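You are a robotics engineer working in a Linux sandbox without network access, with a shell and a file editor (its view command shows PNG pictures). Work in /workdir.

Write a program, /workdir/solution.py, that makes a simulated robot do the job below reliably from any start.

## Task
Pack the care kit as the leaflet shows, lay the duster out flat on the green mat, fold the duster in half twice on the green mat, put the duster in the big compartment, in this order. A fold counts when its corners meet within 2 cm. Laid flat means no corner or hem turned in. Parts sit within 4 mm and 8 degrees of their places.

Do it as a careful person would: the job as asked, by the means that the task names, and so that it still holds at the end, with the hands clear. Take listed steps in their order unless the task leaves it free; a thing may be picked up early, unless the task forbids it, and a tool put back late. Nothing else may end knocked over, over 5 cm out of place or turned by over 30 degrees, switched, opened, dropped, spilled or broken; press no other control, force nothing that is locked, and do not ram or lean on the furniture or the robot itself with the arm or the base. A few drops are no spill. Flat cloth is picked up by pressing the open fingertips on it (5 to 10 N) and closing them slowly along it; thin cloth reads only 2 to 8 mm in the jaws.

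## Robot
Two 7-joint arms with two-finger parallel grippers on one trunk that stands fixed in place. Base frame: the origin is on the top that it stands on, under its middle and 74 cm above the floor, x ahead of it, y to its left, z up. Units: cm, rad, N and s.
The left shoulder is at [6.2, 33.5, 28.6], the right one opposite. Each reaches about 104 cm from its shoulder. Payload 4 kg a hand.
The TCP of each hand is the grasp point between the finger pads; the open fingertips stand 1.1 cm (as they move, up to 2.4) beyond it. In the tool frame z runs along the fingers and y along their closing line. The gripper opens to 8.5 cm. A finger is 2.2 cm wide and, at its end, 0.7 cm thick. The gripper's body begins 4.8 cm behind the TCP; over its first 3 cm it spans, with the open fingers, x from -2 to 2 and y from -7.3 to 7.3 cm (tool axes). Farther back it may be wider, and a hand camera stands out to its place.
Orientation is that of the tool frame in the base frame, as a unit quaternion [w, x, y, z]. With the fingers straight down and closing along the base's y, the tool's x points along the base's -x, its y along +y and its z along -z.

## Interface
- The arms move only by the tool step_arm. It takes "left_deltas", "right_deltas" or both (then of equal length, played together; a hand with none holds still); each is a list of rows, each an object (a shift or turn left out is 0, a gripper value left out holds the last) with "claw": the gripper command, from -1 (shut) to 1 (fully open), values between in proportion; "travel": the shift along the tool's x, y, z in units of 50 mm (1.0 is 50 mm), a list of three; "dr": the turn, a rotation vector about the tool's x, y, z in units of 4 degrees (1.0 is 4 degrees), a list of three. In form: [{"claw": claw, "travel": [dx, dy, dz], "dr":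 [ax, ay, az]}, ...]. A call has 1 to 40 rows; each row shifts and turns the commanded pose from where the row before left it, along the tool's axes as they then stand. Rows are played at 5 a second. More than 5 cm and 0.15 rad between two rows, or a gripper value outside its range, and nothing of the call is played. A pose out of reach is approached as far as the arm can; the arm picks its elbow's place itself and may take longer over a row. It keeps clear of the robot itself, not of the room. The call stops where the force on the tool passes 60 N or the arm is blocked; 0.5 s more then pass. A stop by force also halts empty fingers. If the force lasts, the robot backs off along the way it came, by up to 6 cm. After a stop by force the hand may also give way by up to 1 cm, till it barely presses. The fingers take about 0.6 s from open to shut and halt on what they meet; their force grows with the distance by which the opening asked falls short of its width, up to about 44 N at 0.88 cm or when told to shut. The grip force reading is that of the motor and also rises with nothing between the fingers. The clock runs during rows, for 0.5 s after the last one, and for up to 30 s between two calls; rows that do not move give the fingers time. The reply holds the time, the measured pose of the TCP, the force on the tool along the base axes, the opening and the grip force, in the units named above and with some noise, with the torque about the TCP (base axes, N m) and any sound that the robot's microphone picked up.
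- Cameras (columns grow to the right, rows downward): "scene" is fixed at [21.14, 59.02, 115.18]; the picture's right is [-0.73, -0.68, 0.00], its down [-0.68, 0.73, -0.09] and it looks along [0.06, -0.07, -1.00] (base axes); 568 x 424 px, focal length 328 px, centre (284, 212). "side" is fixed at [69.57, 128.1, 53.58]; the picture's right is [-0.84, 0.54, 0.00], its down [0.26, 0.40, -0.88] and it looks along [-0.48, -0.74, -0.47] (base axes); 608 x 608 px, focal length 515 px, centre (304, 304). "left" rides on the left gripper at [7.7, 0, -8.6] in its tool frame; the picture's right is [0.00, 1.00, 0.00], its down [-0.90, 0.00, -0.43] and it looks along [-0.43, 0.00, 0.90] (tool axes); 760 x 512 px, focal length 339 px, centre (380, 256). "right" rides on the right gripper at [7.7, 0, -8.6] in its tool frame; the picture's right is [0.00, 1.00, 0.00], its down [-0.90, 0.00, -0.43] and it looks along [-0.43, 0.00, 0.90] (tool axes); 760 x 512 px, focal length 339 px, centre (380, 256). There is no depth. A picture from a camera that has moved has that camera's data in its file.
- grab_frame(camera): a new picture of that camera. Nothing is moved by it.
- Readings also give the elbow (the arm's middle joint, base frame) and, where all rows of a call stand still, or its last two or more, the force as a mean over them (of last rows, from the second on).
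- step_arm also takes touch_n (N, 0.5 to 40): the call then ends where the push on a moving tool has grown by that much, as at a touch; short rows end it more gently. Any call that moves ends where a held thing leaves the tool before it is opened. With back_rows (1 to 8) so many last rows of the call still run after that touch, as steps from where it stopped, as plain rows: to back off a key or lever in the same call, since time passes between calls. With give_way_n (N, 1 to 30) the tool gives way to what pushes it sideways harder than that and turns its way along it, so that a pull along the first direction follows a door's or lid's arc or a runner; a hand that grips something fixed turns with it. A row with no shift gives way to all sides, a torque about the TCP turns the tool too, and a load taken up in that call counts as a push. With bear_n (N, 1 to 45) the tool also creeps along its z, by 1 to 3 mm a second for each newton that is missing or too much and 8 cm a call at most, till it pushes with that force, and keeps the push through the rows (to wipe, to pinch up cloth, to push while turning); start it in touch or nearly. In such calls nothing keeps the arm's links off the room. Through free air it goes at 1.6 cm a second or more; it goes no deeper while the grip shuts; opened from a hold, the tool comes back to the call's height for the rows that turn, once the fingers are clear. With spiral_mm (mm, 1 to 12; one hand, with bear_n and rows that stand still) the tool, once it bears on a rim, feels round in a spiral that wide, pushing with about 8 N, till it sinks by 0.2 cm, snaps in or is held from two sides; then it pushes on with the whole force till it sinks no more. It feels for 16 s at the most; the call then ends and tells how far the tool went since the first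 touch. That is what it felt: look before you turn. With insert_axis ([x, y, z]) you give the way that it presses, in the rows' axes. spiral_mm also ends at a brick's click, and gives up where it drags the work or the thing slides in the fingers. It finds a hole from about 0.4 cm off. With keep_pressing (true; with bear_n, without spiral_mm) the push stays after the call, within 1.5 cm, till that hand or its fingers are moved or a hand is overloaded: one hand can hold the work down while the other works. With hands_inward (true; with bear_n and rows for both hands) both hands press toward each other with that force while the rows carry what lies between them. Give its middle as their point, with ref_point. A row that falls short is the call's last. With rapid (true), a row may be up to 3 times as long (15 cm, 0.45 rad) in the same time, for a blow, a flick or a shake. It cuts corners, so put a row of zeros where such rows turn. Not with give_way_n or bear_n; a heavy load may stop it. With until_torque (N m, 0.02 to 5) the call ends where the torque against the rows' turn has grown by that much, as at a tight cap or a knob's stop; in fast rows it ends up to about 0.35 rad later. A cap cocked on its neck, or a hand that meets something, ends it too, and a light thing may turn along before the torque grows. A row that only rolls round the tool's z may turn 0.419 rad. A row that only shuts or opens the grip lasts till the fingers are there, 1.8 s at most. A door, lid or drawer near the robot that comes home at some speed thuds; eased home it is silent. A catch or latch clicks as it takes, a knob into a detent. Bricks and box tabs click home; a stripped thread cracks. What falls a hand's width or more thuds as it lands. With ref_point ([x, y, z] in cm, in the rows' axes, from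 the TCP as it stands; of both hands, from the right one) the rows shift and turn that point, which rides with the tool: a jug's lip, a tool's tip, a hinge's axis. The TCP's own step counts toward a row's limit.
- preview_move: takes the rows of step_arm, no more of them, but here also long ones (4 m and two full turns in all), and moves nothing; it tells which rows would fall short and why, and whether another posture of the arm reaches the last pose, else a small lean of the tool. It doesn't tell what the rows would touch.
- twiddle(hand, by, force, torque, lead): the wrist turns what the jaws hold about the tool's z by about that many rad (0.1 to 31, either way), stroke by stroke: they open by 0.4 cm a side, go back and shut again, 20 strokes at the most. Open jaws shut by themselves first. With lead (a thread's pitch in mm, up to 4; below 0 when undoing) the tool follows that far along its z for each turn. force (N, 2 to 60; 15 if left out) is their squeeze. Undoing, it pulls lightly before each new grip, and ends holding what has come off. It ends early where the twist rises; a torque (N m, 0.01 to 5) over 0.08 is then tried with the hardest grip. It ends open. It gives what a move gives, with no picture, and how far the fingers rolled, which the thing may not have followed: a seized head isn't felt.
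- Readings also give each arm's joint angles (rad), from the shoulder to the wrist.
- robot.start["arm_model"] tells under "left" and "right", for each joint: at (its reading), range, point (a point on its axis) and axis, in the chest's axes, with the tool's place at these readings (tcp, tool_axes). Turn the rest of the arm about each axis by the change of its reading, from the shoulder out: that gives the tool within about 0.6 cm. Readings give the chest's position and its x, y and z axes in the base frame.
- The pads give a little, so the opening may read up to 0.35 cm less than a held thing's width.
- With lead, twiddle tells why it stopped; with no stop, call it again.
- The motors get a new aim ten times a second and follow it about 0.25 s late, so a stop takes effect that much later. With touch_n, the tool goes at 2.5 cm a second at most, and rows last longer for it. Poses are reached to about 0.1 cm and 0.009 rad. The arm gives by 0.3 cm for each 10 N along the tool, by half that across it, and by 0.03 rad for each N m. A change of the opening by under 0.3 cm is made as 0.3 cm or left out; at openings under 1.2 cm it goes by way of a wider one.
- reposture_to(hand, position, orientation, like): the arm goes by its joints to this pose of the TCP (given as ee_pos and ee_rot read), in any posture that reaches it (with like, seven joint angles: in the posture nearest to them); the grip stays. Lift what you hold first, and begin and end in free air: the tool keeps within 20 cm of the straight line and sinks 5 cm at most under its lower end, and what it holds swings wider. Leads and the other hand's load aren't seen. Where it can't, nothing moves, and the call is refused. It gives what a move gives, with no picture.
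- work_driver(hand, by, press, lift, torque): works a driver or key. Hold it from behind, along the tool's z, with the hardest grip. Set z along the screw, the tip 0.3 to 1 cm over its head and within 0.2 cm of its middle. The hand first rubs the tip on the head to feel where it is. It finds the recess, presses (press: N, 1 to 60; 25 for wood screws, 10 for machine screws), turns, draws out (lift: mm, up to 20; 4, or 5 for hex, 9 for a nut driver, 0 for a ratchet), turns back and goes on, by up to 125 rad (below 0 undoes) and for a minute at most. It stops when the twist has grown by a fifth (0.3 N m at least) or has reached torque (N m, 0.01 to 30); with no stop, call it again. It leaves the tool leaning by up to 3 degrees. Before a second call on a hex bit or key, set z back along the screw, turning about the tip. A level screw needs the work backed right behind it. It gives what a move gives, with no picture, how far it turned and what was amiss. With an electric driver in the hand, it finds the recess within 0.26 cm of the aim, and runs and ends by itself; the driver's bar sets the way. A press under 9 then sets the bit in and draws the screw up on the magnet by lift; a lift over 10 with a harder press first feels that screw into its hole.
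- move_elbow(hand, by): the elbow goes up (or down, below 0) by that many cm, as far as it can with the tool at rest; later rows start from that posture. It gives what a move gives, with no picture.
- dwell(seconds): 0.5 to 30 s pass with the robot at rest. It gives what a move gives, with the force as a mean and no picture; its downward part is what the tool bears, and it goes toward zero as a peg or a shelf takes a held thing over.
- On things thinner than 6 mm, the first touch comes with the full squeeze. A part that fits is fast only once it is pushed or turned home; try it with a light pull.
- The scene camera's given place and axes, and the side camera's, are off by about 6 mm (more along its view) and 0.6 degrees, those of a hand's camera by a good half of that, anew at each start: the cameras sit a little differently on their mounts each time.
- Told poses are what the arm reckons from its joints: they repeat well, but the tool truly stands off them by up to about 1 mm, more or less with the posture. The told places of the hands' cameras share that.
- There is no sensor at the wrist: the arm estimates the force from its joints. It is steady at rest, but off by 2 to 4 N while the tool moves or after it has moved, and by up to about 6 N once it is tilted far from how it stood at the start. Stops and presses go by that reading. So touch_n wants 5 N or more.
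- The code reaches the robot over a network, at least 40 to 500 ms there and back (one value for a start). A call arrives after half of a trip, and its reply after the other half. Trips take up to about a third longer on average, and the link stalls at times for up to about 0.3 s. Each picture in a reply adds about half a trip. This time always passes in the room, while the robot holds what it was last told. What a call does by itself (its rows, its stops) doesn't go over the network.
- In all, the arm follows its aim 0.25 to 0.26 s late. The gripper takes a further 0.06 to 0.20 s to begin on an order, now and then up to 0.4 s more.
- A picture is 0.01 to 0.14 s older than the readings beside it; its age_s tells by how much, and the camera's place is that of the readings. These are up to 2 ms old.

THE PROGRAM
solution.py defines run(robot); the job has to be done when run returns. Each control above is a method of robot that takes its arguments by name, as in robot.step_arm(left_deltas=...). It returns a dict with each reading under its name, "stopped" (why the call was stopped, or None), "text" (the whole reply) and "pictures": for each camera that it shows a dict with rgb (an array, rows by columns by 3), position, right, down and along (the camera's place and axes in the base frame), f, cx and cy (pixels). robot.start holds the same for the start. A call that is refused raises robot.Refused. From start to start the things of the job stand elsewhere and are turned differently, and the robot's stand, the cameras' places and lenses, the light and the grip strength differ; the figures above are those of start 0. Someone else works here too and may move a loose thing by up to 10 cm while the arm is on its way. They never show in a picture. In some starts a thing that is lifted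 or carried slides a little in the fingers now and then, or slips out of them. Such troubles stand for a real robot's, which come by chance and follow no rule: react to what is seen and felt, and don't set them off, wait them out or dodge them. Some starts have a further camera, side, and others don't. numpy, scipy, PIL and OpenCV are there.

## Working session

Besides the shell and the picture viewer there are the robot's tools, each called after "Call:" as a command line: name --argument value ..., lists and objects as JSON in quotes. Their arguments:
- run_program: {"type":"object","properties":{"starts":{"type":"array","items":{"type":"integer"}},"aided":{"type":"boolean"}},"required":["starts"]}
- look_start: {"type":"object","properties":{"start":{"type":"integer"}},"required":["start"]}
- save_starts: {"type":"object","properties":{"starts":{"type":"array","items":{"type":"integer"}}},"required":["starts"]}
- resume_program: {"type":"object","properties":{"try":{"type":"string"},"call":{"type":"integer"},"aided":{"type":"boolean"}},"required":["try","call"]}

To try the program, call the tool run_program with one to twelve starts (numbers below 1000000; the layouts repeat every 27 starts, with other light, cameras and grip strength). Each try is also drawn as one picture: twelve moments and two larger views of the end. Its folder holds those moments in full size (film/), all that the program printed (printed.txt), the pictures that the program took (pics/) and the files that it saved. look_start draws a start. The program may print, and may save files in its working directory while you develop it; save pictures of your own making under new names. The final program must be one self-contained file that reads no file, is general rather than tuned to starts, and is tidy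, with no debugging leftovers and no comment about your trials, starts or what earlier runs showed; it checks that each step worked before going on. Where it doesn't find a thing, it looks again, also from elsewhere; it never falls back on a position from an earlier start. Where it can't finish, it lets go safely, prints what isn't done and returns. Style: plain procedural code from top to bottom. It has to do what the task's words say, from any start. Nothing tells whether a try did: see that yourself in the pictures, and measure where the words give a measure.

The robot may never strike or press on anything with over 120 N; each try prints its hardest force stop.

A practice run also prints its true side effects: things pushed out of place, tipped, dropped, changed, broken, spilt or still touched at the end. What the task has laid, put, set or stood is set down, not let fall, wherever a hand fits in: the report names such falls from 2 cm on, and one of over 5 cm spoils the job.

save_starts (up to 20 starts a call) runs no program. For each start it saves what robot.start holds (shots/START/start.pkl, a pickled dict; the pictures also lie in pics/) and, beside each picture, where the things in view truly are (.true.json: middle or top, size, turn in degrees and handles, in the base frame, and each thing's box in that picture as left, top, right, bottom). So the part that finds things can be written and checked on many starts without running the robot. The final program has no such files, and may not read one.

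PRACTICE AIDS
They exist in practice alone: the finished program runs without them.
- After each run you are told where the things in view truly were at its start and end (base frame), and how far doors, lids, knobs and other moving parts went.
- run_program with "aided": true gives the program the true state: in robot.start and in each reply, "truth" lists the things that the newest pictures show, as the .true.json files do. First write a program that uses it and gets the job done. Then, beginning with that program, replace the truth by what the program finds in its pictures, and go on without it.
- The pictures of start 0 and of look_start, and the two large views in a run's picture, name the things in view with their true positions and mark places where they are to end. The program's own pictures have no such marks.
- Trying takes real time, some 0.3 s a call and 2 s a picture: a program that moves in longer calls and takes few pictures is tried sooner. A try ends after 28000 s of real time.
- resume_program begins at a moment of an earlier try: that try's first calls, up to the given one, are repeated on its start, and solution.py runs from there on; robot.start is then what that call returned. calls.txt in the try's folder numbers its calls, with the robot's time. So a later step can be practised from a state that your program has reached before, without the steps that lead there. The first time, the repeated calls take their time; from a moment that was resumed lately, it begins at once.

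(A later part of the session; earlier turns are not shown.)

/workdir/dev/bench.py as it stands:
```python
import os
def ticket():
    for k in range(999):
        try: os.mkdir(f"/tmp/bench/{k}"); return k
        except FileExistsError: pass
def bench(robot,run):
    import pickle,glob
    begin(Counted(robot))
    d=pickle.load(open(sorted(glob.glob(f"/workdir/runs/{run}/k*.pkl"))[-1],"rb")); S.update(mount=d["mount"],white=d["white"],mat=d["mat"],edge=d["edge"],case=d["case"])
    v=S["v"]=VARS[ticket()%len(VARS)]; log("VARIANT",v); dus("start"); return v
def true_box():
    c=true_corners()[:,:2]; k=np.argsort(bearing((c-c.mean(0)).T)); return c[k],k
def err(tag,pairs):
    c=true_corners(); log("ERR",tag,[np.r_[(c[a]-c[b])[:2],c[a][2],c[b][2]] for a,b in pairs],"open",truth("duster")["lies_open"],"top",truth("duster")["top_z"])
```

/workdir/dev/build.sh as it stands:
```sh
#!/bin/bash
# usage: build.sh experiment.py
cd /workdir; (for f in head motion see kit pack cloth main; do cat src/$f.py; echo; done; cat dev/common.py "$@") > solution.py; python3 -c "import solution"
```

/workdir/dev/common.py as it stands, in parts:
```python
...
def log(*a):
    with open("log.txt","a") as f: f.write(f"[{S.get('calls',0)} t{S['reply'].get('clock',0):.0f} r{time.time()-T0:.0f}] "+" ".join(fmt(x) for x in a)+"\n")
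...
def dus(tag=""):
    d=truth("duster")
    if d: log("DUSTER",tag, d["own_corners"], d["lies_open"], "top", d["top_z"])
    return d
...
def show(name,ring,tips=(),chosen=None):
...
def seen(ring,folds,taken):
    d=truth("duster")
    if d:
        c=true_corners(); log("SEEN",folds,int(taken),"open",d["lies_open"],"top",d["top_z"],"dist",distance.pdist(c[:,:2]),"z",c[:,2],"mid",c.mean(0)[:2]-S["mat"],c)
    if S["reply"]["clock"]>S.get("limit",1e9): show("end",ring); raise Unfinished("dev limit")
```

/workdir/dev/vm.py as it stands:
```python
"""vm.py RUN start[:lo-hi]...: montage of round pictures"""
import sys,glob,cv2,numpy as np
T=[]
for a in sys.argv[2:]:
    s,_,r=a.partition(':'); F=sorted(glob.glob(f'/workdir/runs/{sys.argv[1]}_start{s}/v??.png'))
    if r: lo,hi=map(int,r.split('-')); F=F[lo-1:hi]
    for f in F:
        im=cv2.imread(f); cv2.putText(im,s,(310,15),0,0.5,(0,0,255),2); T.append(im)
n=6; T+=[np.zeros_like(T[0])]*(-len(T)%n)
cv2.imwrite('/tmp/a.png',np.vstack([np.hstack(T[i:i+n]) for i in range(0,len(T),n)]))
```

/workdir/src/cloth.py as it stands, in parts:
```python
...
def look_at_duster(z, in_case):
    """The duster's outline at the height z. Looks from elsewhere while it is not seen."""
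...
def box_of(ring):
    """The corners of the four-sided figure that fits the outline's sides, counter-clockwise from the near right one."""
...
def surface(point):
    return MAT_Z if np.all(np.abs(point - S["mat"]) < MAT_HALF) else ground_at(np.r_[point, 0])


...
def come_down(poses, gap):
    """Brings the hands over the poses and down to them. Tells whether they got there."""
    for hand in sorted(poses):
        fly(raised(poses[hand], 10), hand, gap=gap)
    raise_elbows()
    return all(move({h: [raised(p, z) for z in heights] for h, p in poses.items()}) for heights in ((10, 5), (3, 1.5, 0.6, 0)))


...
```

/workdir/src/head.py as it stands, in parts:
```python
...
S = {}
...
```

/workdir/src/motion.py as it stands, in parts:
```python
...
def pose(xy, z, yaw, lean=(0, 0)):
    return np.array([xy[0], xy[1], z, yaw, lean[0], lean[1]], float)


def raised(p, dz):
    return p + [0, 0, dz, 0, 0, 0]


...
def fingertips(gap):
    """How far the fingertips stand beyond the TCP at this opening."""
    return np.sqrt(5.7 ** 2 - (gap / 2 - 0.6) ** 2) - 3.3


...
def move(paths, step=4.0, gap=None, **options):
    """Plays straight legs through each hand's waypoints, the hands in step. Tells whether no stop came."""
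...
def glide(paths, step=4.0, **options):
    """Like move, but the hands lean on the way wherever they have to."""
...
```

Call:
run_program --starts '[108,109,110,115,121,128]' --aided true

```text
start 108: the program ran to its end; ended at 785 s after 301 calls; force stops 1, the hardest at 60 N; side effects: orange duster is still touched; picture: runs/065_start108/film.png
truly, at the start (base frame, cm): string wax stick middle [28.1, 85.3, 3.2], turned -8.0 degrees; cleaner bottle middle [1.6, 77.1, 4.3], turned 76.0 degrees; lemon oil bottle middle [5.8, 88.6, 3.8], turned -151.0 degrees; pick tin middle [-1.1, 87.2, 1.5], turned -167.0 degrees; steel slide middle [13.3, 87.4, 2.8], turned 107.0 degrees; fret eraser middle [22.0, 91.4, 1.4], turned -10.0 degrees; string winder middle [34.8, 89.4, 1.1], turned -178.0 degrees; duster middle [21.5, 14.2, 2.2], its own corners [[13.5, 9.9, 0.7], [17.9, 16.7, 0.1], [26.8, 22.1, 0.1], [19.4, 5.5, 0.1]], 19% lying open; green mat top [22.7, 43.0, 0.2], turned 90.0 degrees; big compartment top [30.2, 72.5, 0.6], turned 90.0 degrees; care case middle [23.7, 72.5, 1.3], turned 90.0 degrees; leaflet middle [-12.7, 60.4, 13.3], turned 90.0 degrees; folded teal t-shirt middle [25.0, -12.5, 3.1], turned 91.0 degrees; folded teal t-shirt middle [24.7, -12.9, 1.0], turned 89.0 degrees
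truly, at the end (base frame, cm): string wax stick middle [28.1, 85.3, 3.2], turned -8.0 degrees; cleaner bottle middle [1.6, 77.1, 4.3], turned 76.0 degrees; lemon oil bottle middle [5.8, 88.6, 3.8], turned -151.0 degrees; pick tin middle [-1.1, 87.2, 1.5], turned -167.0 degrees; steel slide middle [13.3, 87.4, 2.8], turned 107.0 degrees; fret eraser middle [22.0, 91.4, 1.4], turned -10.0 degrees; string winder middle [34.8, 89.4, 1.1], turned -178.0 degrees; duster middle [17.8, 32.4, 1.3], its own corners [[18.2, 32.9, 2.0], [20.2, 17.7, 0.8], [19.7, 40.1, 2.6], [27.2, 38.0, 1.1]], 25% lying open; green mat top [22.7, 43.0, 0.2], turned 90.0 degrees; big compartment top [30.2, 72.5, 0.6], turned 90.0 degrees; folded teal t-shirt middle [25.0, -12.5, 3.1], turned 91.0 degrees; folded teal t-shirt middle [24.7, -12.9, 1.0], turned 89.0 degrees; care case middle [23.7, 72.5, 1.3], turned 90.0 degrees
dev limit

start 109: the program ran to its end; ended at 764 s after 263 calls; force stops 0; side effects: orange duster is still touched; picture: runs/065_start109/film.png
truly, at the start (base frame, cm): string wax stick middle [11.3, 97.1, 3.2], turned -39.0 degrees; cleaner bottle middle [-5.5, 83.9, 4.3], turned -74.0 degrees; lemon oil bottle middle [32.3, 96.5, 3.8], turned -24.0 degrees; pick tin middle [5.5, 87.5, 1.5], turned -25.0 degrees; steel slide middle [12.1, 92.8, 2.8], turned -87.0 degrees; fret eraser middle [20.6, 97.4, 1.4], turned 137.0 degrees; string winder middle [20.3, 88.8, 1.1], turned -173.0 degrees; duster middle [20.9, 14.8, 2.3], its own corners [[12.5, 11.1, 0.6], [16.4, 16.3, 0.1], [24.0, 23.3, 0.1], [21.7, 5.9, 0.1]], 21% lying open; green mat top [17.7, 43.0, 0.2], turned 90.0 degrees; big compartment top [25.2, 72.5, 0.6], turned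 90.0 degrees; folded teal t-shirt middle [20.0, -12.5, 3.1], turned 91.0 degrees; folded teal t-shirt middle [19.7, -12.9, 1.0], turned 89.0 degrees; care case middle [18.7, 72.5, 1.3], turned 90.0 degrees
truly, at the end (base frame, cm): string wax stick middle [11.3, 97.1, 3.2], turned -39.0 degrees; cleaner bottle middle [-5.5, 83.9, 4.3], turned -74.0 degrees; lemon oil bottle middle [32.3, 96.5, 3.8], turned -24.0 degrees; pick tin middle [5.5, 87.5, 1.5], turned -25.0 degrees; steel slide middle [12.1, 92.8, 2.8], turned -87.0 degrees; fret eraser middle [20.6, 97.4, 1.4], turned 137.0 degrees; string winder middle [20.3, 88.8, 1.1], turned -173.0 degrees; duster middle [28.3, 37.5, 1.5], its own corners [[30.5, 46.5, 0.3], [32.4, 46.6, 0.3], [20.9, 25.2, 2.1], [30.0, 25.9, 0.4]], 28% lying open; green mat top [17.7, 43.0, 0.2], turned 90.0 degrees; big compartment top [25.2, 72.5, 0.6], turned 90.0 degrees; care case middle [18.7, 72.5, 1.3], turned 90.0 degrees; leaflet middle [-12.1, 58.0, 13.3], turned 88.0 degrees
dev limit

start 110: the program ran to its end; ended at 760 s after 291 calls; force stops 0; side effects: orange duster is still touched; picture: runs/065_start110/film.png
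truly, at the start (base frame, cm): string wax stick middle [37.8, 91.0, 3.2], turned 4.0 degrees; cleaner bottle middle [-3.2, 95.6, 4.3], turned 31.0 degrees; lemon oil bottle middle [18.8, 93.0, 3.8], turned 83.0 degrees; pick tin middle [12.0, 92.4, 1.5], turned 27.0 degrees; steel slide middle [24.0, 97.7, 2.8], turned -95.0 degrees; fret eraser middle [8.5, 99.2, 1.4], turned -104.0 degrees; string winder middle [32.9, 99.2, 1.1], turned 172.0 degrees; duster middle [26.6, 16.5, 2.2], its own corners [[18.0, 14.0, 0.1], [21.7, 19.1, 0.1], [30.4, 24.4, 1.1], [27.4, 4.7, 0.1]], 20% lying open; green mat top [17.7, 48.0, 0.2], turned 90.0 degrees; big compartment top [25.2, 77.5, 0.6], turned 90.0 degrees; folded teal t-shirt middle [20.0, -7.5, 3.1], turned 91.0 degrees; folded teal t-shirt middle [19.7, -7.9, 1.0], turned 89.0 degrees
truly, at the end (base frame, cm): string wax stick middle [37.8, 91.0, 3.2], turned 4.0 degrees; cleaner bottle middle [-3.2, 95.6, 4.3], turned 31.0 degrees; lemon oil bottle middle [18.8, 93.0, 3.8], turned 83.0 degrees; pick tin middle [12.0, 92.4, 1.5], turned 27.0 degrees; steel slide middle [24.0, 97.7, 2.8], turned -95.0 degrees; fret eraser middle [8.5, 99.2, 1.4], turned -104.0 degrees; string winder middle [32.9, 99.2, 1.1], turned 172.0 degrees; duster middle [14.3, 30.5, 1.4], its own corners [[18.8, 30.2, 2.5], [20.6, 42.9, 2.4], [21.8, 31.5, 0.3], [15.9, 17.0, 1.0]], 25% lying open; green mat top [17.7, 48.0, 0.2], turned 90.0 degrees; big compartment top [25.2, 77.5, 0.6], turned 90.0 degrees; folded teal t-shirt middle [20.0, -7.5, 3.1], turned 91.0 degrees; folded teal t-shirt middle [19.7, -7.9, 1.0], turned 89.0 degrees; care case middle [18.7, 77.5, 1.3], turned 90.0 degrees
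dev limit

start 115: the program ran to its end; ended at 761 s after 310 calls; force stops 1, the hardest at 60 N; side effects: orange duster is still touched; picture: runs/065_start115/film.png
truly, at the start (base frame, cm): string wax stick middle [19.3, 90.3, 3.2], turned -130.0 degrees; cleaner bottle middle [3.8, 83.5, 4.3], turned 11.0 degrees; lemon oil bottle middle [13.9, 89.2, 3.8], turned 61.0 degrees; pick tin middle [18.0, 82.9, 1.5], turned -179.0 degrees; steel slide middle [43.8, 76.6, 2.8], turned -18.0 degrees; fret eraser middle [24.4, 81.5, 1.4], turned 139.0 degrees; string winder middle [38.0, 88.0, 1.1], turned 66.0 degrees; duster middle [26.1, 9.9, 2.3], its own corners [[17.6, 5.2, 0.8], [20.7, 10.3, 0.1], [28.3, 19.4, 0.1], [27.3, 2.5, 0.1]], 20% lying open; green mat top [22.7, 38.0, 0.2], turned 90.0 degrees; big compartment top [30.2, 67.5, 0.6], turned 90.0 degrees; leaflet middle [-10.9, 62.1, 13.3], turned 88.0 degrees; folded teal t-shirt middle [25.0, -17.5, 3.1], turned 91.0 degrees; folded teal t-shirt middle [24.7, -17.9, 1.0], turned 89.0 degrees; care case middle [23.7, 67.5, 1.3], turned 90.0 degrees
truly, at the end (base frame, cm): string wax stick middle [19.3, 90.3, 3.2], turned -130.0 degrees; cleaner bottle middle [3.8, 83.5, 4.3], turned 11.0 degrees; lemon oil bottle middle [13.9, 89.2, 3.8], turned 61.0 degrees; pick tin middle [18.0, 82.9, 1.5], turned -179.0 degrees; steel slide middle [43.8, 76.6, 2.8], turned -18.0 degrees; fret eraser middle [24.4, 81.5, 1.4], turned 139.0 degrees; string winder middle [38.0, 88.0, 1.1], turned 66.0 degrees; duster middle [17.4, 31.6, 1.5], its own corners [[22.7, 39.2, 0.4], [30.3, 29.7, 1.3], [19.0, 18.9, 2.5], [12.9, 39.5, 1.4]], 34% lying open; green mat top [22.7,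 38.0, 0.2], turned 90.0 degrees; big compartment top [30.5, 66.3, 0.6], turned 87.0 degrees; folded teal t-shirt middle [25.0, -17.5, 3.1], turned 91.0 degrees; folded teal t-shirt middle [24.7, -17.9, 1.0], turned 89.0 degrees; care case middle [24.0, 66.6, 1.3], turned 87.0 degrees
dev limit

start 121: the program ran to its end; ended at 774 s after 318 calls; force stops 0; side effects: none; picture: runs/065_start121/film.png
truly, at the start (base frame, cm): string wax stick middle [36.3, 86.7, 3.2], turned -93.0 degrees; cleaner bottle middle [27.9, 90.8, 4.3], turned -78.0 degrees; lemon oil bottle middle [14.9, 86.9, 3.8], turned 178.0 degrees; pick tin middle [-1.5, 91.1, 1.5], turned -157.0 degrees; steel slide middle [22.7, 86.6, 2.8], turned 38.0 degrees; fret eraser middle [19.0, 94.7, 1.4], turned 108.0 degrees; string winder middle [37.4, 93.5, 1.1], turned -93.0 degrees; duster middle [28.6, 13.6, 2.3], its own corners [[20.6, 8.5, 0.8], [24.8, 17.5, 0.1], [29.2, 23.0, 0.1], [29.6, 4.8, 0.1]], 19% lying open; green mat top [22.7, 43.0, 0.2], turned 90.0 degrees; big compartment top [30.2, 72.5, 0.6], turned 90.0 degrees; leaflet middle [-9.0, 61.6, 13.3], turned 85.0 degrees; folded teal t-shirt middle [25.0, -12.5, 3.1], turned 91.0 degrees; care case middle [23.7, 72.5, 1.3], turned 90.0 degrees; folded teal t-shirt middle [24.7, -12.9, 1.0], turned 89.0 degrees
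truly, at the end (base frame, cm): string wax stick middle [36.3, 86.7, 3.2], turned -93.0 degrees; cleaner bottle middle [27.9, 90.8, 4.3], turned -78.0 degrees; lemon oil bottle middle [14.9, 86.9, 3.8], turned 178.0 degrees; pick tin middle [-1.5, 91.1, 1.5], turned -157.0 degrees; steel slide middle [22.7, 86.6, 2.8], turned 38.0 degrees; fret eraser middle [19.0, 94.7, 1.4], turned 108.0 degrees; string winder middle [37.4, 93.5, 1.1], turned -93.0 degrees; duster middle [33.3, 35.5, 0.3], its own corners [[18.5, 42.3, 1.5], [47.4, 41.9, 0.8], [47.1, 41.7, -2.8], [19.2, 42.3, 0.9]], 50% lying open; green mat top [22.7, 43.0, 0.2], turned 90.0 degrees; big compartment top [30.2, 72.5, 0.6], turned 90.0 degrees; folded teal t-shirt middle [25.0, -12.5, 3.1], turned 91.0 degrees; folded teal t-shirt middle [24.7, -12.9, 1.0], turned 89.0 degrees
dev limit

start 128: the program ran to its end; ended at 755 s after 295 calls; force stops 0; side effects: orange duster is still touched; picture: runs/065_start128/film.png
truly, at the start (base frame, cm): string wax stick middle [32.7, 92.8, 3.2], turned 84.0 degrees; cleaner bottle middle [26.5, 93.3, 4.3], turned 133.0 degrees; lemon oil bottle middle [30.0, 86.9, 3.8], turned 14.0 degrees; pick tin middle [13.1, 87.3, 1.5], turned 64.0 degrees; steel slide middle [20.9, 88.4, 2.8], turned 125.0 degrees; fret eraser middle [6.4, 95.3, 1.4], turned -173.0 degrees; string winder middle [40.0, 93.8, 1.1], turned 168.0 degrees; duster middle [31.3, 12.3, 1.9], its own corners [[21.9, 7.3, 0.7], [23.8, 16.0, 0.1], [33.8, 20.4, 0.1], [34.9, 3.4, 0.5]], 24% lying open; green mat top [22.7, 43.0, 0.2], turned 90.0 degrees; big compartment top [30.2, 72.5, 0.6], turned 90.0 degrees; folded teal t-shirt middle [25.0, -12.5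, 3.1], turned 91.0 degrees; folded teal t-shirt middle [24.7, -12.9, 1.0], turned 89.0 degrees; care case middle [23.7, 72.5, 1.3], turned 90.0 degrees
truly, at the end (base frame, cm): string wax stick middle [32.7, 92.8, 3.2], turned 84.0 degrees; cleaner bottle middle [26.5, 93.3, 4.3], turned 133.0 degrees; lemon oil bottle middle [30.0, 86.9, 3.8], turned 14.0 degrees; pick tin middle [13.1, 87.3, 1.5], turned 64.0 degrees; steel slide middle [20.9, 88.4, 2.8], turned 125.0 degrees; fret eraser middle [6.4, 95.3, 1.4], turned -173.0 degrees; string winder middle [40.0, 93.8, 1.1], turned 168.0 degrees; duster middle [17.7, 32.2, 1.2], its own corners [[19.2, 47.2, 1.3], [16.2, 46.8, 0.3], [27.8, 24.2, 0.1], [18.5, 20.3, 0.9]], 32% lying open; green mat top [22.7, 43.0, 0.2], turned 90.0 degrees; big compartment top [30.2, 72.5, 0.6], turned 90.0 degrees; care case middle [23.7, 72.5, 1.3], turned 90.0 degrees; leaflet middle [-7.7, 72.2, 13.3], turned 88.0 degrees
dev limit
```

```bash
cd /workdir && python3 dev/sum.py 065 | cut -c1-220
```

```text
== 065_start108 {}
 -> 0.19
1 left [0.28@5.1] trail -> 0.29
2 right [0.28@4.5 0.64@1.2] span11.4>14.0 -> 0.19
3 none trail -> 0.22
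4 right [0.28@4.5 0.28@2.5] span13.0>15.7 -> 0.23
5 left [0.32@5.2 0.28@2.3] span13.9>14.2 -> 0.24
6 right [0.28@4.7 0.04@5.5] -> 0.22
7 right [0.28@4.9 0.32@4.8] span12.7>13.7 -> 0.18
8 none trail -> 0.30
9 left [0.64@5.0 0.32@3.3] span18.0>21.1 -> 0.47
10 right SHORT -> 0.47
11 right SHORT -> 0.47
12 right [0.28@1.9 0.28@4.8] span21.8>24.9 -> 0.58
 -> 0.59
13 hem14 slid rim 20.46 46.86 [0.36@0.5 0.16@2.1] span22.8>26.4 -> 0.99 z0.4,1.1,0.6,0.3 | a0.97 1.00 s-0.4,-0.3,-0.3,-0.6 b0.2,0.3,0.6,1.3
15 smooth -> 0.97 z0.5,1.1,0.3,0.3 | a0.95 0.99 s-0.5,-0.1,-0.8,-1.3 b0.3,0.4,0.9,0.3
16 fold1 [0.24@13.1 0.24@13.0] -> 0.51 z-0.4,-1.5,0.3,0.5 d0.7,29.7,29.1,29.0,28.4,0.6
17 fold2 rim 27.81 42.20 [0.28@2.3 0.28@12.5] -> 0.27 z0.7,1.4,0.3,0.5 d0.4,0.2,0.4,0.4,0.1,0.4 | a0.98 1.00 s-0.3,0.5,-0.2,-0.6 b0.1,0.4,0.5,0.2
18 put [1.08@14.6 2.16@64.2] SHORT -> 0.27 z0.9,1.6,0.3,0.5 d0.5,1.5,1.0,2.0,1.5,0.5 | a0.68 1.04 s0.0,-7.1,-0.6,-2.3 b0.4,0.1,0.3,0.3
19 left [0.20@10.6 2.16@64.3] trail -> 0.40
20 right [0.20@8.2 0.00@7.1] -> 0.41
21 right [0.20@8.1 0.24@4.3] span22.2>23.9 -> 0.43
22 left SHORT [0.32@4.8 0.24@2.7] span15.3>18.4 -> 0.34
23 right [0.32@4.2 0.24@5.6] span17.0>18.4 -> 0.25
24 endFAIL dev limit
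== 065_start109 {}
 -> 0.21
1 left [0.20@7.3] trail -> 0.51
2 right [0.20@5.2 0.20@5.3] span25.3>27.7 -> 0.63
3 left [0.20@5.9 0.20@4.6] span19.4>21.4 -> 0.69
4 right [0.20@5.7 0.20@4.8] span17.2>18.1 -> 0.55
5 none trail -> 0.40
6 left [0.24@4.8 0.20@4.9] span27.6>32.7 -> 0.50
7 right [0.20@5.7 0.24@4.8] span23.8>25.9 -> 0.73
 -> 0.74
8 hem9 slid rim 17.11 46.51 [0.15@1.7 0.24@1.9] span25.8>26.1 -> 1.00 z0.1,0.3,0.3,0.1 | a0.97 1.00 s-0.2,-0.5,-0.4,-0.5 b0.4,0.7,0.7,0.4
10 fold1 [0.24@10.9 0.24@13.0] SHORT SHORT -> 0.50 z1.2,0.3,-0.5,-0.3 d1.9,29.6,29.3,28.5,28.2,0.7
11 fold2 rim 29.11 43.06 [0.29@1.7 0.20@11.3] SHORT -> 0.26 z0.3,0.3,1.0,0.8 d0.9,0.4,0.6,1.1,1.4,0.3 | a0.97 1.00 s0.0,-0.0,-0.2,-0.7 b0.3,0.5,0.4,0.3
12 put [0.40@13.6 2.20@67.2] -> 0.27 z0.7,0.7,0.9,1.5 d0.8,3.7,0.3,4.0,1.1,3.6 | a0.86 0.99 s-0.8,-0.4,0.2,-2.8 b0.7,1.1,0.8,0.8
13 left [0.20@11.3 2.20@86.9] trail -> 0.33
14 right [0.20@11.6 0.20@1.6] span17.5>21.5 -> 0.49
15 left [0.20@5.1 0.20@1.6] span22.1>25.4 -> 0.60
16 right [0.20@5.0 0.20@4.4] span19.3>20.1 -> 0.55
17 none SHORT -> 0.17
18 left [0.33@1.7] trail -> 0.28
19 endFAIL dev limit
== 065_start110 {}
 -> 0.20
1 left [0.35@5.7] trail -> 0.36
2 right [0.35@5.0 0.24@2.8] span17.3>21.4 -> 0.53
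3 left [0.24@4.9 0.24@2.6] span19.8>23.7 -> 0.61
4 right [0.24@5.1 0.24@4.6] span20.0>20.6 -> 0.53
5 none trail -> 0.35
6 left [0.24@4.4 0.24@4.9] span25.8>29.4 -> 0.47
7 right [0.24@4.6 0.24@4.6] span20.9>24.2 -> 0.57
 -> 0.60
8 hem9 slid rim 19.27 48.31 [0.16@2.2 0.19@2.3] span25.5>26.1 -> 0.98 z1.1,0.4,1.7,2.1 | a0.96 0.99 s-0.1,-0.8,-0.5,-0.6 b0.7,1.9,0.5,0.3
10 left [0.24@4.9] trail -> 0.38
11 right [0.24@2.6 0.32@2.2] span24.0>26.7 -> 0.38
12 left [0.24@3.7 0.32@1.9] span14.2>15.0 -> 0.56
13 right [0.19@3.4 0.19@4.3] span17.2>21.4 -> 0.50
14 none trail -> 0.37
15 left [0.27@4.7 0.19@4.5] span21.2>26.3 -> 0.52
16 right [0.24@9.2 0.24@4.8] span20.8>22.5 -> 0.50
17 left [0.19@4.3 0.24@4.7] span17.9>20.1 -> 0.47
18 none trail -> 0.42
19 right [0.19@4.3 0.19@4.6] span26.2>30.0 -> 0.39
20 left [0.43@4.9 0.19@6.5] span17.8>18.5 -> 0.26
21 left [0.24@0.7 0.16@2.2] span18.3>28.8 -> 0.25
22 none trail -> 0.32
23 right [0.24@5.0 0.32@3.1] span19.0>23.2 -> 0.25
24 endFAIL dev limit
== 065_start115 {}
 -> 0.20
1 left [0.35@6.0] trail -> 0.37
2 right [0.40@3.3 0.24@4.2] span18.6>23.5 -> 0.47
 -> 0.52
3 hem4 slid rim 18.61 46.50 [0.61@3.2 0.24@1.6] span24.3>25.3 -> 0.99 z0.3,0.3,1.0,0.3 | a0.95 1.00 s-0.5,-0.5,-0.9,-0.8 b0.1,0.7,0.2,0.1
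5 slide -> 0.93
6 smooth SHORT SHORT -> 0.85
7 left SHORT SHORT SHORT SHORT SHORT SHORT -> 0.85
8 left SHORT SHORT -> 0.85
9 hem10 slid rim 23.62 52.96 SHORT [0.19@0.9 0.16@2.6] span25.6>26.8 -> 1.00 z1.0,0.9,0.3,0.9 | a0.96 1.00 s-0.5,-0.5,-0.8,-0.4 b0.1,0.4,0.4,1.3
11 hem12 slid rim 21.91 51.16 [0.35@0.9 0.19@1.8] span25.7>27.6 -> 0.99 z0.3,0.3,0.6,0.3 | a0.96 1.00 s-0.4,0.1,-1.1,-1.2 b0.0,0.6,1.0,0.1
13 fold1 [0.24@11.6 0.24@12.2] -> 0.51 z-1.5,0.3,0.3,-0.6 d27.9,30.8,2.5,5.1,26.4,29.0
14 fold2 rim 22.61 36.64 [0.29@0.7 0.29@9.2] -> 0.27 z0.3,0.3,0.3,2.8 d4.3,3.2,2.6,5.5,4.5,1.0 | a0.95 0.98 s-1.2,-0.5,-0.2,0.9 b0.8,0.6,0.3,1.6
15 put [0.45@11.9 2.16@56.6] -> 0.27 z0.9,0.7,0.7,2.5 d3.3,3.0,2.4,5.9,2.4,3.9 | a0.76 1.08 s0.6,-0.3,-2.6,-6.4 b0.1,0.4,0.4,0.2
16 left [0.19@5.6 2.16@79.6] trail -> 0.32
17 right [0.19@3.0 0.19@8.2] span18.9>21.2 -> 0.32
18 left [0.29@3.6 0.19@7.6] span15.9>18.9 -> 0.29
19 right [0.29@1.7 0.24@2.4] span17.3>20.0 -> 0.34
20 endFAIL dev limit
== 065_start121 {}
 -> 0.19
1 left [0.68@4.8] trail -> 0.20
2 none -> 0.21
3 left [0.29@6.8] trail -> 0.28
4 right [0.29@7.4 0.29@4.8] span17.6>22.9 -> 0.33
5 left [0.22@5.0 0.29@4.7] span16.4>18.6 -> 0.56
6 right [0.22@5.0 0.25@4.9] span19.7>20.3 -> 0.61
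7 none trail -> 0.34
8 left [0.36@5.2 0.25@4.9] span27.6>32.2 -> 0.37
9 right SHORT SHORT SHORT -> 0.37
10 right [0.32@5.3 0.22@5.3] span17.4>19.3 -> 0.48
11 left [0.22@5.1 0.22@4.8] span17.1>20.7 -> 0.56
12 none trail -> 0.29
13 right [0.22@5.0 0.29@4.4] span24.4>29.0 -> 0.38
14 left [0.22@3.7 0.32@4.4] span17.1>19.1 -> 0.44
15 right [0.22@4.6 0.25@4.2] span18.1>20.5 -> 0.56
16 none trail -> 0.27
 -> 0.28
17 left [0.22@5.4] trail -> 0.35
18 right [0.25@5.4 0.00@2.4] -> 0.36
19 right [0.25@5.5 0.22@2.1] span26.6>28.6 -> 0.56
 -> 0.56
20 hem21 slid rim 12.83 41.91 [0.14@1.4 0.22@2.5] span25.5>26.4 -> 0.98 z0.9,2.0,0.4,0.3 | a0.96 1.00 s-0.4,-0.5,-0.3,-0.8 b0.1,1.7,0.5,0.0
22 smooth -> 0.99 z0.7,1.4,0.3,0.3 | a0.95 1.00 s-0.5,-0.4,-0.8,-1.1 b0.6,1.0,0.4,0.1
23 slide -> 0.97 z1.0,1.8,0.3,0.3 | a0.95 1.00 s-0.6,-0.3,-1.0,-0.8 b0.5,1.1,0.4,0.2
24 fold1 [0.25@13.0 0.25@12.2] -> 0.50 z1.5,0.8,-2.8,0.9 d28.9,28.6,0.7,0.4,28.2,27.9
25 endFAIL dev limit
== 065_start128 {}
 -> 0.24
1 left [0.46@4.1] trail -> 0.21
2 right [0.49@3.9 0.80@3.5] span12.0>14.3 -> 0.40
3 right [0.46@4.8 0.23@6.3] span14.2>18.4 -> 0.38
4 left [0.23@5.1 0.19@5.7] span15.7>16.5 -> 0.42
5 none trail -> 0.34
6 right [0.23@5.3 0.19@4.6] span27.1>31.5 -> 0.43
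7 left [0.23@3.0 0.19@5.0] span20.4>21.8 -> 0.75
 -> 0.77
8 hem9 slid rim 17.76 47.27 [0.19@1.9 0.19@1.8] span25.9>26.2 -> 0.99 z0.3,0.5,0.7,0.5 | a0.98 1.00 s-0.2,-0.6,-0.1,-0.0 b0.6,0.4,0.3,0.3
10 fold1 [0.23@13.2 0.23@13.0] -> 0.49 z-2.5,-2.5,0.3,0.6 d0.4,27.9,27.8,27.5,27.4,0.2
11 left [0.23@7.3] trail -> 0.39
12 right [0.23@6.7 0.27@1.1] span24.7>26.9 -> 0.62
13 left [0.23@4.5 0.27@1.1] span22.9>25.4 -> 0.58
14 right [0.23@4.5 0.27@4.0] SHORT span20.3>24.1 trail -> 0.45
15 right [0.23@4.6 0.23@4.7] span25.8>30.9 -> 0.46
16 left [0.23@5.0 0.23@3.4] span19.5>20.9 -> 0.74
 -> 0.75
17 hem18 slid rim 16.67 45.92 [0.19@2.4 0.00@3.4] -> 0.73
19 left [0.23@5.1] trail -> 0.43
20 right [0.23@3.1 0.27@3.1] span24.2>26.0 -> 0.46
21 left [0.23@5.3 0.27@1.4] span21.4>25.0 -> 0.32
22 endFAIL dev limit
```

```bash
cd /workdir && python3 dev/vm.py 065 108:15-19 109:10-13 110:9-10 115:5-16 121:22-25 128:10-11 128:18-19
```

```text
(no output)
```

View /tmp/a.png

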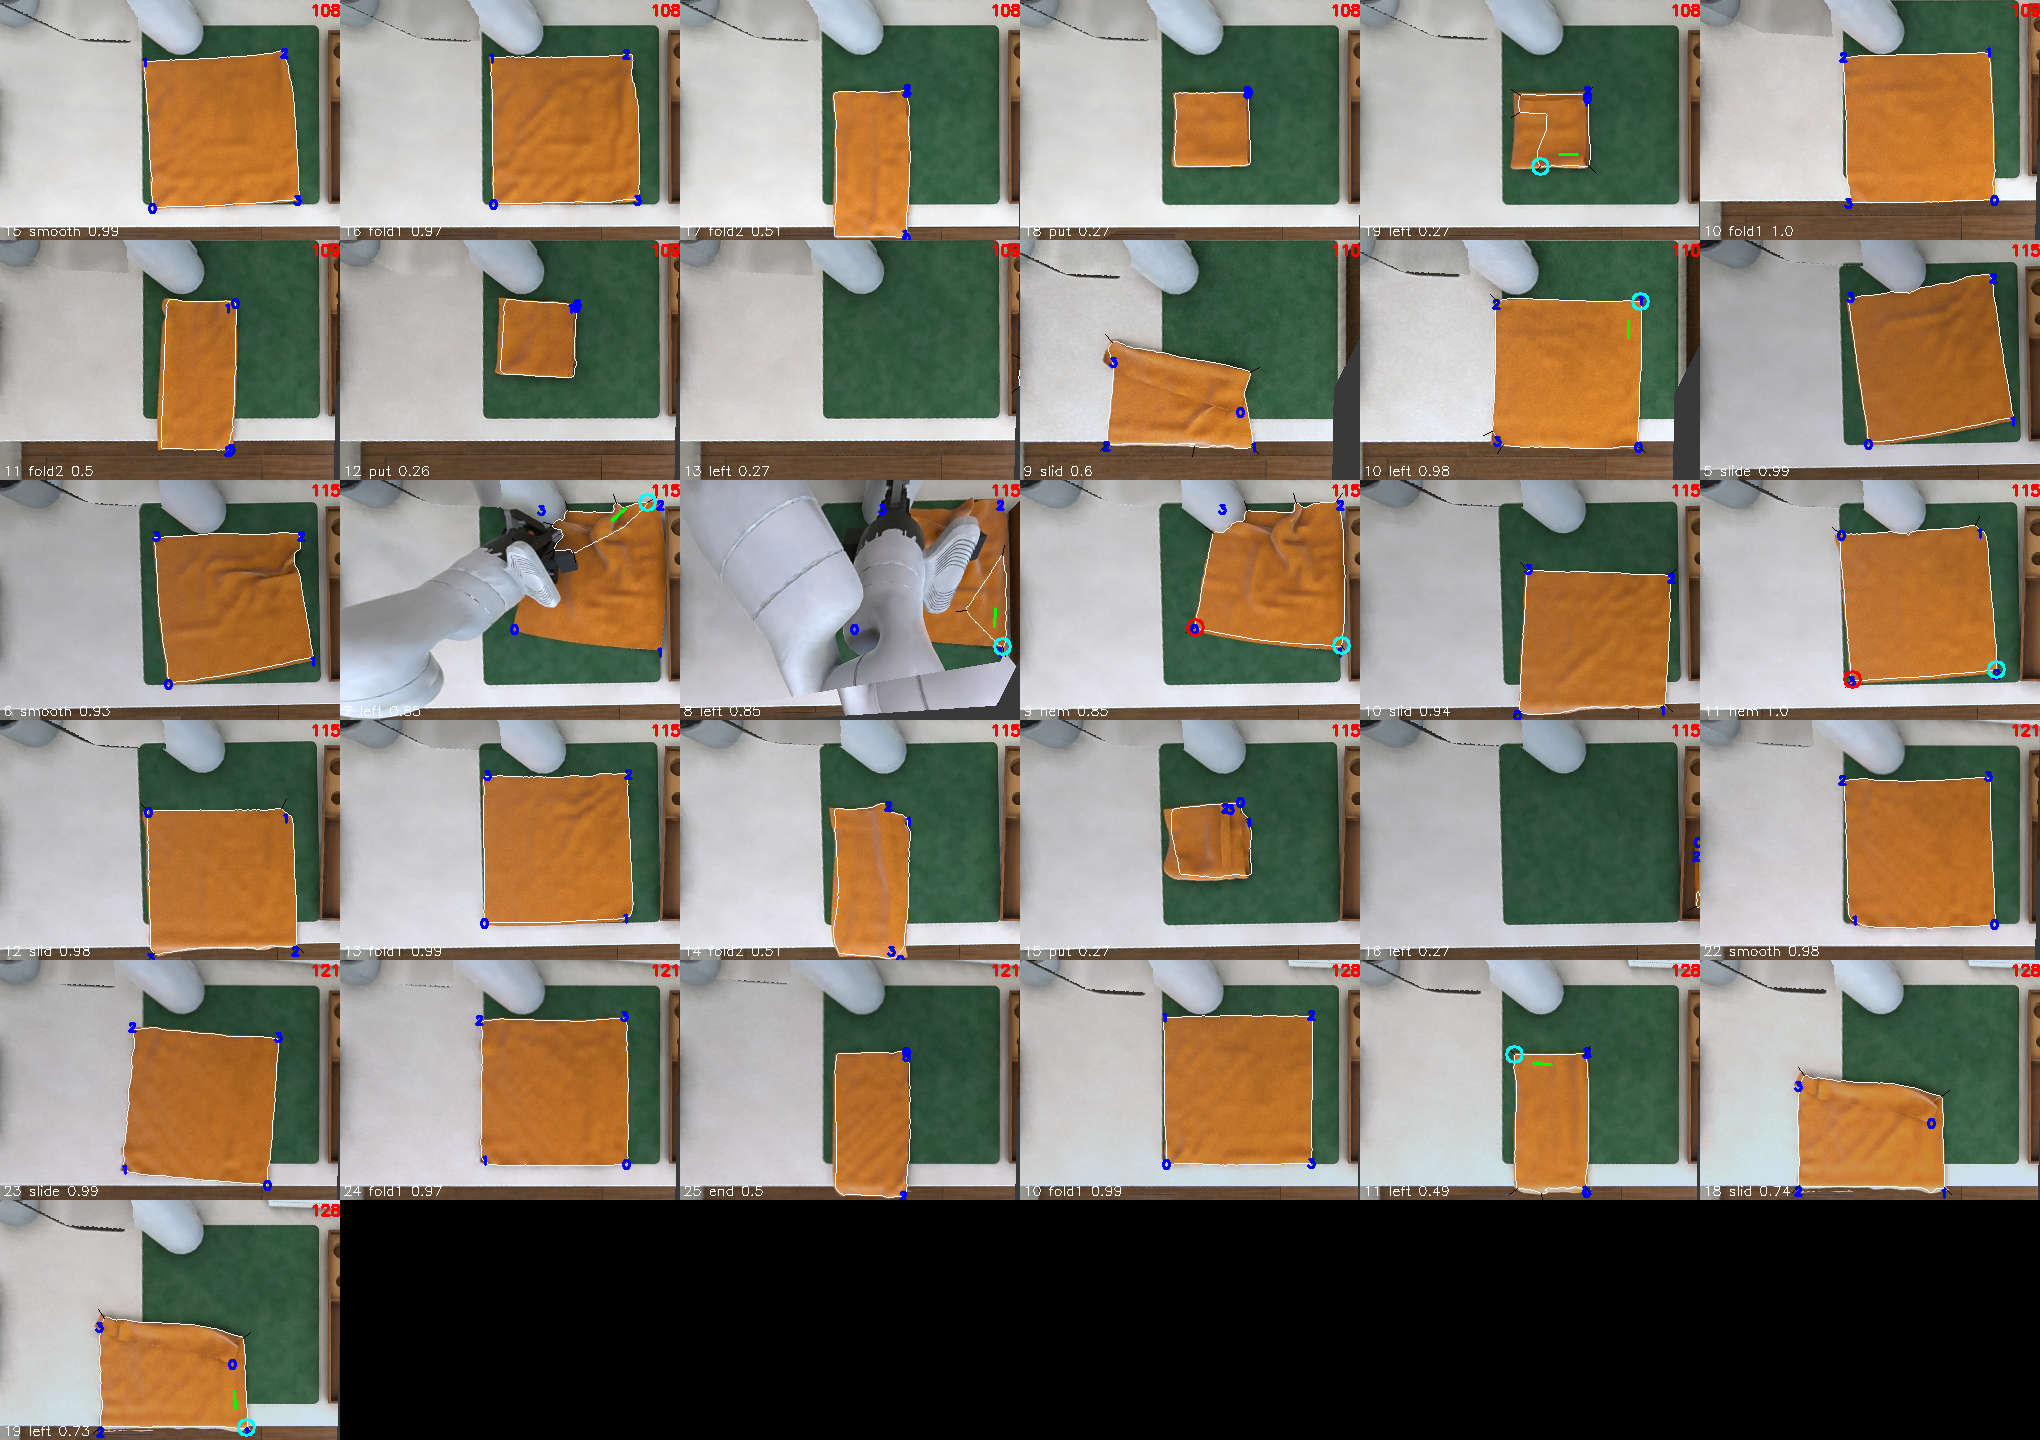

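```bash
cd /workdir && cat > dev/lg.sh <<'EOF'
#!/bin/bash
# lg.sh RUN_start fromRound toRound [width]
awk -v a="ROUND $2 " -v b="ROUND $3 " 'index($0,a){p=1} p{print} index($0,b){exit}' /workdir/runs/${1/_/_start}/log.txt | sed -E 's/ \[-?[0-9.]+( -?[0-9.]+){6}\] \[[^]]*\]\]/]/g; s/ r[0-9]+\]/]/' | cut -c1-${4:-260}
EOF
chmod +x dev/lg.sh; dev/lg.sh 065_108 18 19 330; echo; dev/lg.sh 065_109 12 13 330
```

```text
[219 t582] ROUND 18 put
[220 t587] move {left: [[30.38 75.48 24.00 -1.57 0.00 0.00] [0.17 -0.09 0.10 -0.00 -0.00 -0.00] [-0.30 -0.50 -0.60] 8.52]} None
[222 t591] move {left: [[28.38 66.48 24.00 -3.14 0.00 0.00] [0.10 0.05 0.04 -0.00 -0.00 -0.00] [1.10 -0.10 -0.30] 8.52]} None
[223 t591] case 0.97 [-0.13 -0.05]
[224 t596] move {left: [[35.06 35.52 13.60 -1.57 -0.80 -0.00] [0.03 -0.07 0.04 -0.00 -0.00 0.00] [-1.00 1.80 1.50] 3.48]} None
[225 t598] elbow left [[0.30 0.85 0.60 1.61 -0.22 1.59 -1.18] 596.00 [-0.05 0.79 0.00 1.60 0.03 1.55 -1.54]] [-0.04 0.79 0.02 1.60 0.03 1.55 -1.53] [0.05 -0.26 -0.06] 
[226 t600] move {left: [[35.06 35.52 8.60 -1.57 -0.80 -0.00] [-0.05 0.04 -0.06 -0.00 0.00 -0.00] [-0.70 -0.40 1.30] 3.48]} None
[227 t601] move {left: [[35.06 35.52 3.60 -1.57 -0.80 -0.00] [0.04 -0.01 -0.09 -0.00 0.00 -0.00] [-0.50 0.40 2.00] 3.48]} None
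[228 t603] move {left: [[32.76 35.51 3.60 -1.57 -0.80 -0.00] [-0.00 0.01 -0.10 -0.00 0.00 -0.00] [0.40 0.10 1.40] 3.48]} None
[229 t606] move {left: [[34.04 35.52 2.40 -1.57 -0.80 -0.00] [-0.18 0.02 0.24 -0.00 -0.00 0.00] [-4.80 1.30 8.60] 1.08]} None
[229 t606] DUSTER scooped [[18.80 42.50 0.80] [19.20 42.20 1.40] [18.20 42.50 0.30] [18.60 42.50 0.50]] 0.27 top 2.30
[229 t606] HOLD scooped {left: [1.08 [14.59 15.07]], right: [2.16 [64.25 64.79]]}
[230 t607] move {left: [[30.25 79.26 4.36 0.00 -0.00 -0.50] [3.86 -43.69 -1.78 -1.57 -0.79 0.50] [0.20 -0.60 2.20] 0.40]} stopped in row 2 (left hand): the force on the tool passed its limit at 60 N (the readings are from after the stop); the commanded pose is now the measured one
[230 t607] SHORT {left: [[30.25 79.26 4.36 0.00 -0.00 -0.50] [34.11 35.57 2.58 -1.57 -0.79 -0.00] [-0.04 0.99 0.02 1.65 0.02 1.30 -1.53]]} stopped in row 2 (left hand): the force on the tool passed its limit at 60 N (the readings are from after the stop); the commanded pose is now the measured one stops so far: 1, the hardest at
[231 t609] move {left: [[32.44 35.56 4.05 -1.57 0.00 0.00] [-0.10 -0.03 -0.07 0.00 -0.00 0.00] [-0.30 0.80 -1.70] 0.32]} None
[233 t612] move {left: [[32.44 35.56 14.05 -1.57 0.00 0.00] [0.02 -0.07 0.00 0.00 -0.00 0.00] [1.00 0.50 -1.20] 3.04]} None
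[234 t615] move {left: [[30.25 75.44 24.00 -1.57 0.00 0.00] [0.09 -0.10 0.10 0.00 -0.00 0.01] [0.20 0.50 -1.10] 3.04]} None
[236 t620] move {left: [[28.25 66.44 24.00 -3.14 0.00 0.00] [0.02 -0.02 0.11 0.01 -0.01 0.01] [1.00 0.30 -0.50] 3.04]} None
[237 t620] case 0.93 [0.02 -0.03]
[238 t621] move {right: [[32.11 -17.88 21.99 -1.57 -0.05 -0.05] [-0.11 -0.07 0.04 0.00 -0.00 -0.00] [-0.90 1.50 1.50] 2.16]} None
[239 t625] move {left: [[32.28 51.71 34.97 -1.57 -0.12 -0.10] [0.10 -0.07 0.07 0.00 -0.01 0.00] [1.10 0.00 -0.70] 8.52]} None
[241 t629] move {left: [[36.05 12.45 35.00 -3.14 -0.02 0.01] [0.12 -0.15 -0.04 0.00 -0.00 0.01] [-0.70 0.70 0.60] 8.52]} None
[242 t629] SEEN 2 1 open 0.27 top 2.30 dist [0.54 1.50 1.00 2.02 1.53 0.50] z [0.90 1.60 0.30 0.50] mid [-3.55 -0.60] [[19.70 42.40 0.90] [20.20 42.20 1.60] [18.20 42.50 0.30] [18.70 42.50 0.50]]
[242 t629] shape? [29.80 29.80] 0.17 1.04 [-14.88 -22.00 -15.49 -17.24] [0.38 0.05 0.31 0.28]
[242 t629] shape? [14.90 14.90] 0.68 1.04 [0.02 -7.10 -0.59 -2.34] [0.38 0.05 0.31 0.28]
[242 t629] shape? [29.80 14.90] 0.34 1.04 [-14.88 -7.10 -15.49 -2.34] [0.38 0.05 0.31 0.28]
[242 t629] ROUND 19 left

[165 t495] ROUND 12 put
[166 t500] move {left: [[25.07 75.43 24.00 -1.57 0.00 0.00] [0.10 -0.16 0.12 -0.00 -0.00 0.00] [0.60 1.00 0.70] 8.51]} None
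[168 t505] move {left: [[23.07 66.43 24.00 -3.14 0.00 0.00] [0.07 -0.13 0.11 0.00 0.01 0.00] [-0.60 1.20 1.70] 8.51]} None
[169 t505] case 0.99 [0.04 -0.04]
[170 t511] move {left: [[29.02 36.20 13.60 -1.63 -0.80 0.05] [0.02 -0.07 0.18 -0.00 0.00 0.00] [-1.30 -2.80 0.00] 3.52]} None
[171 t514] elbow left [[0.52 0.86 0.90 1.85 -0.29 1.48 -0.93] 511.00 [-0.04 0.69 0.00 1.83 0.07 1.42 -1.51]] [-0.04 0.69 0.01 1.83 0.07 1.42 -1.50] [0.07 -0.53 -0.01] 
[172 t516] move {left: [[29.02 36.20 8.60 -1.63 -0.80 0.05] [-0.05 -0.05 -0.07 -0.00 -0.01 0.00] [-1.70 -0.80 1.00] 3.52]} None
[173 t518] move {left: [[29.02 36.20 3.60 -1.63 -0.80 0.05] [-0.08 -0.04 -0.07 -0.00 -0.00 -0.00] [-0.90 -1.20 1.70] 3.52]} None
[174 t521] move {left: [[26.73 36.33 3.60 -1.63 -0.80 0.05] [-0.03 -0.05 -0.06 -0.00 -0.01 0.00] [-1.50 -2.00 1.00] 3.52]} None
[175 t524] move {left: [[28.00 36.26 2.40 -1.63 -0.80 0.05] [-0.29 0.02 0.21 -0.00 -0.02 -0.00] [-4.80 -2.60 9.10] 0.40]} None
[175 t524] DUSTER scooped [[13.40 44.10 0.30] [13.60 43.20 0.30] [15.70 45.20 1.00] [12.90 44.30 1.40]] 0.26 top 2.70
[175 t524] HOLD scooped {left: [0.40 [13.56 14.17]], right: [2.20 [67.21 68.09]]}
[176 t532] move {left: [[25.11 79.22 4.36 0.00 -0.00 -0.50] [0.05 0.03 0.02 -0.00 0.00 -0.00] [-2.00 -0.10 4.00] 0.33]} None
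[176 t532] DUSTER put [[17.30 65.60 0.70] [18.10 65.70 0.70] [15.80 69.00 0.90] [17.00 65.70 1.60]] 0.25 top 3.80
[178 t535] move {left: [[25.11 81.14 13.87 0.00 -0.00 -0.50] [0.08 0.08 -0.10 -0.00 -0.01 0.00] [-0.80 1.30 0.80] 2.40]} None
[179 t539] move {left: [[25.11 75.39 24.00 -1.57 0.00 0.00] [0.11 0.01 -0.12 -0.01 0.00 0.00] [-0.40 1.20 0.30] 2.40]} None
[181 t543] move {left: [[23.11 66.39 24.00 -3.14 0.00 0.00] [0.03 -0.00 -0.11 -0.01 -0.00 0.00] [-0.60 0.40 0.90] 2.40]} None
[182 t543] case 0.97 [-0.01 -0.00]
[183 t545] move {right: [[32.14 -17.91 21.99 -1.57 -0.06 -0.04] [0.04 -0.01 0.03 0.00 0.00 0.00] [-0.20 -0.30 0.30] 2.20]} None
[184 t549] move {left: [[32.28 51.74 34.97 -1.57 -0.12 -0.10] [-0.00 -0.01 -0.15 0.00 -0.00 0.00] [-1.10 1.70 0.40] 8.51]} None
[186 t554] move {left: [[36.05 12.48 35.00 -3.14 -0.02 0.01] [-0.03 0.05 -0.11 0.00 -0.00 -0.00] [0.40 1.10 -0.70] 8.51]} None
[187 t554] SEEN 2 1 open 0.27 top 3.10 dist [0.81 3.72 0.30 4.02 1.10 3.61] z [0.70 0.70 0.90 1.50] mid [-0.67 23.52] [[17.30 65.60 0.70] [18.10 65.70 0.70] [15.80 69.00 0.90] [17.00 65.60 1.50]]
[187 t554] shape? [29.80 29.80] 0.21 0.99 [-15.70 -15.31 -14.72 -17.65] [0.69 1.05 0.78 0.84]
[187 t554] shape? [14.90 14.90] 0.86 0.99 [-0.80 -0.41 0.18 -2.75] [0.69 1.05 0.78 0.84]
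[187 t554] shape? [29.80 14.90] 0.43 0.99 [-15.70 -0.41 -14.72 -2.75] [0.69 1.05 0.78 0.84]
[187 t554] ROUND 13 left
```

```bash
cd /workdir && tail -5 runs/058_start69/log.txt | cut -c1-300; cat > dev/e28.py <<'EOF'
VARS=[dict(turn=-np.pi/2,n=8),dict(turn=0,n=5),dict(turn=-np.pi/2,n=16)]
def run(robot):
    v=bench(robot,"058_start69"); S["parts"]={}
    ring=look_at_duster(1.0,False); c=box_of(ring); show("before",ring); seen(ring,2,False)
    a=c.mean(0); b=np.array([S["edge"]+2.7-7.45,a[1]+3])
    T=np.r_[0,0,0,np.linspace(0,1,20)]
    def P(t):
        q=a+t*(b-a); return pose(q,surface(q)+0.9+fingertips(8.5),-np.pi/2+t*v["turn"])
    if come_down({"left":P(0)},8.5):
        move({"left":[P(t) for t in T[:3]]},bear_n=v["n"]); dus("pressed")
        move({"left":[P(t) for t in T[3:12]]},step=1.2,bear_n=v["n"]); dus("half")
        move({"left":[P(t) for t in T[12:]]},step=1.2,bear_n=v["n"]); dus("slid")
    glide({"left":[raised(S["aim"]["left"],9)]})
    ring=look_at_duster(1.0,False); seen(ring,2,False); show("after",ring)
EOF
rm -rf /tmp/bench/*; mkdir -p /tmp/bench; dev/build.sh dev/bench.py dev/e28.py
```

```text
[35 t292 r583] move {left: [[36.07 12.47 35.00 -3.14 -0.02 0.01] [-0.13 -0.14 -0.19 -0.00 0.00 0.00] [-0.60 0.60 -0.70] 8.52 [-0.23 0.30 -1.11 1.54 0.27 1.49 -0.89] [17.51 36.61 68.90]]} None
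[36 t296 r585] elbow left [[-0.23 0.30 -1.11 1.54 0.27 1.49 -0.89] 292.10 [0.61 0.15 0.00 1.57 0.00 1.46 -0.60]] [0.57 0.15 -0.04 1.57 0.01 1.46 -0.61] [-0.46 -0.58 0.04] 
[37 t296 r586] SEEN 2 0 open 0.25 top 2.50 dist [1.14 0.81 0.76 0.36 0.72 0.41] z [0.90 0.30 0.40 0.60] mid [-4.37 -0.72] [[17.60 42.20 0.90] [18.70 42.50 0.30] [18.40 42.30 0.40] [18.30 41.90 0.60]]
[37 t296 r586] shape? [14.90 14.90] 0.98 1.00 [-0.03 0.52 -0.58 -0.39] [0.20 0.36 0.36 0.00]
[37 t296 r586] ROUND 2 end
```

Call:
resume_program --try "058_start69" --call 113 --aided true

```text
start 69: the program ran to its end; ended at 328 s after 14 calls; force stops 0; side effects: none; picture: runs/066_start69/film.png
truly, at the start (base frame, cm): string wax stick middle [38.3, 95.4, 3.2], turned -72.0 degrees; cleaner bottle middle [14.9, 93.3, 4.3], turned -63.0 degrees; lemon oil bottle middle [32.1, 96.5, 3.8], turned -33.0 degrees; pick tin middle [21.6, 90.6, 1.5], turned 92.0 degrees; steel slide middle [42.4, 93.7, 2.8], turned -101.0 degrees; fret eraser middle [29.2, 87.5, 1.4], turned 90.0 degrees; string winder middle [35.4, 88.4, 1.1], turned -96.0 degrees; duster middle [24.1, 12.3, 2.4], its own corners [[15.9, 10.9, 0.9], [20.9, 14.6, 0.1], [30.1, 19.1, 0.1], [20.8, 4.0, 0.1]], 19% lying open; green mat top [22.7, 43.0, 0.2], turned 90.0 degrees; big compartment top [30.2, 72.5, 0.6], turned 90.0 degrees; leaflet middle [-8.6, 69.6, 13.3], turned 77.0 degrees; care case middle [23.7, 72.5, 1.3], turned 90.0 degrees; folded teal t-shirt middle [25.0, -12.5, 3.1], turned 91.0 degrees; folded teal t-shirt middle [24.7, -12.9, 1.0], turned 89.0 degrees
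truly, at the end (base frame, cm): string wax stick middle [38.3, 95.4, 3.2], turned -72.0 degrees; cleaner bottle middle [14.9, 93.3, 4.3], turned -63.0 degrees; lemon oil bottle middle [32.1, 96.5, 3.8], turned -33.0 degrees; pick tin middle [21.6, 90.6, 1.5], turned 92.0 degrees; steel slide middle [42.4, 93.7, 2.8], turned -101.0 degrees; fret eraser middle [29.2, 87.5, 1.4], turned 90.0 degrees; string winder middle [35.4, 88.4, 1.1], turned -96.0 degrees; duster middle [25.2, 35.3, 0.7], its own corners [[17.6, 42.2, 0.9], [18.7, 42.5, 0.3], [18.4, 42.3, 0.4], [18.3, 41.9, 0.6]], 25% lying open; green mat top [22.7, 43.0, 0.2], turned 90.0 degrees; big compartment top [30.2, 72.5, 0.6], turned 90.0 degrees; folded teal t-shirt middle [25.0, -12.5, 3.1], turned 91.0 degrees; folded teal t-shirt middle [24.7, -12.9, 1.0], turned 89.0 degrees
```

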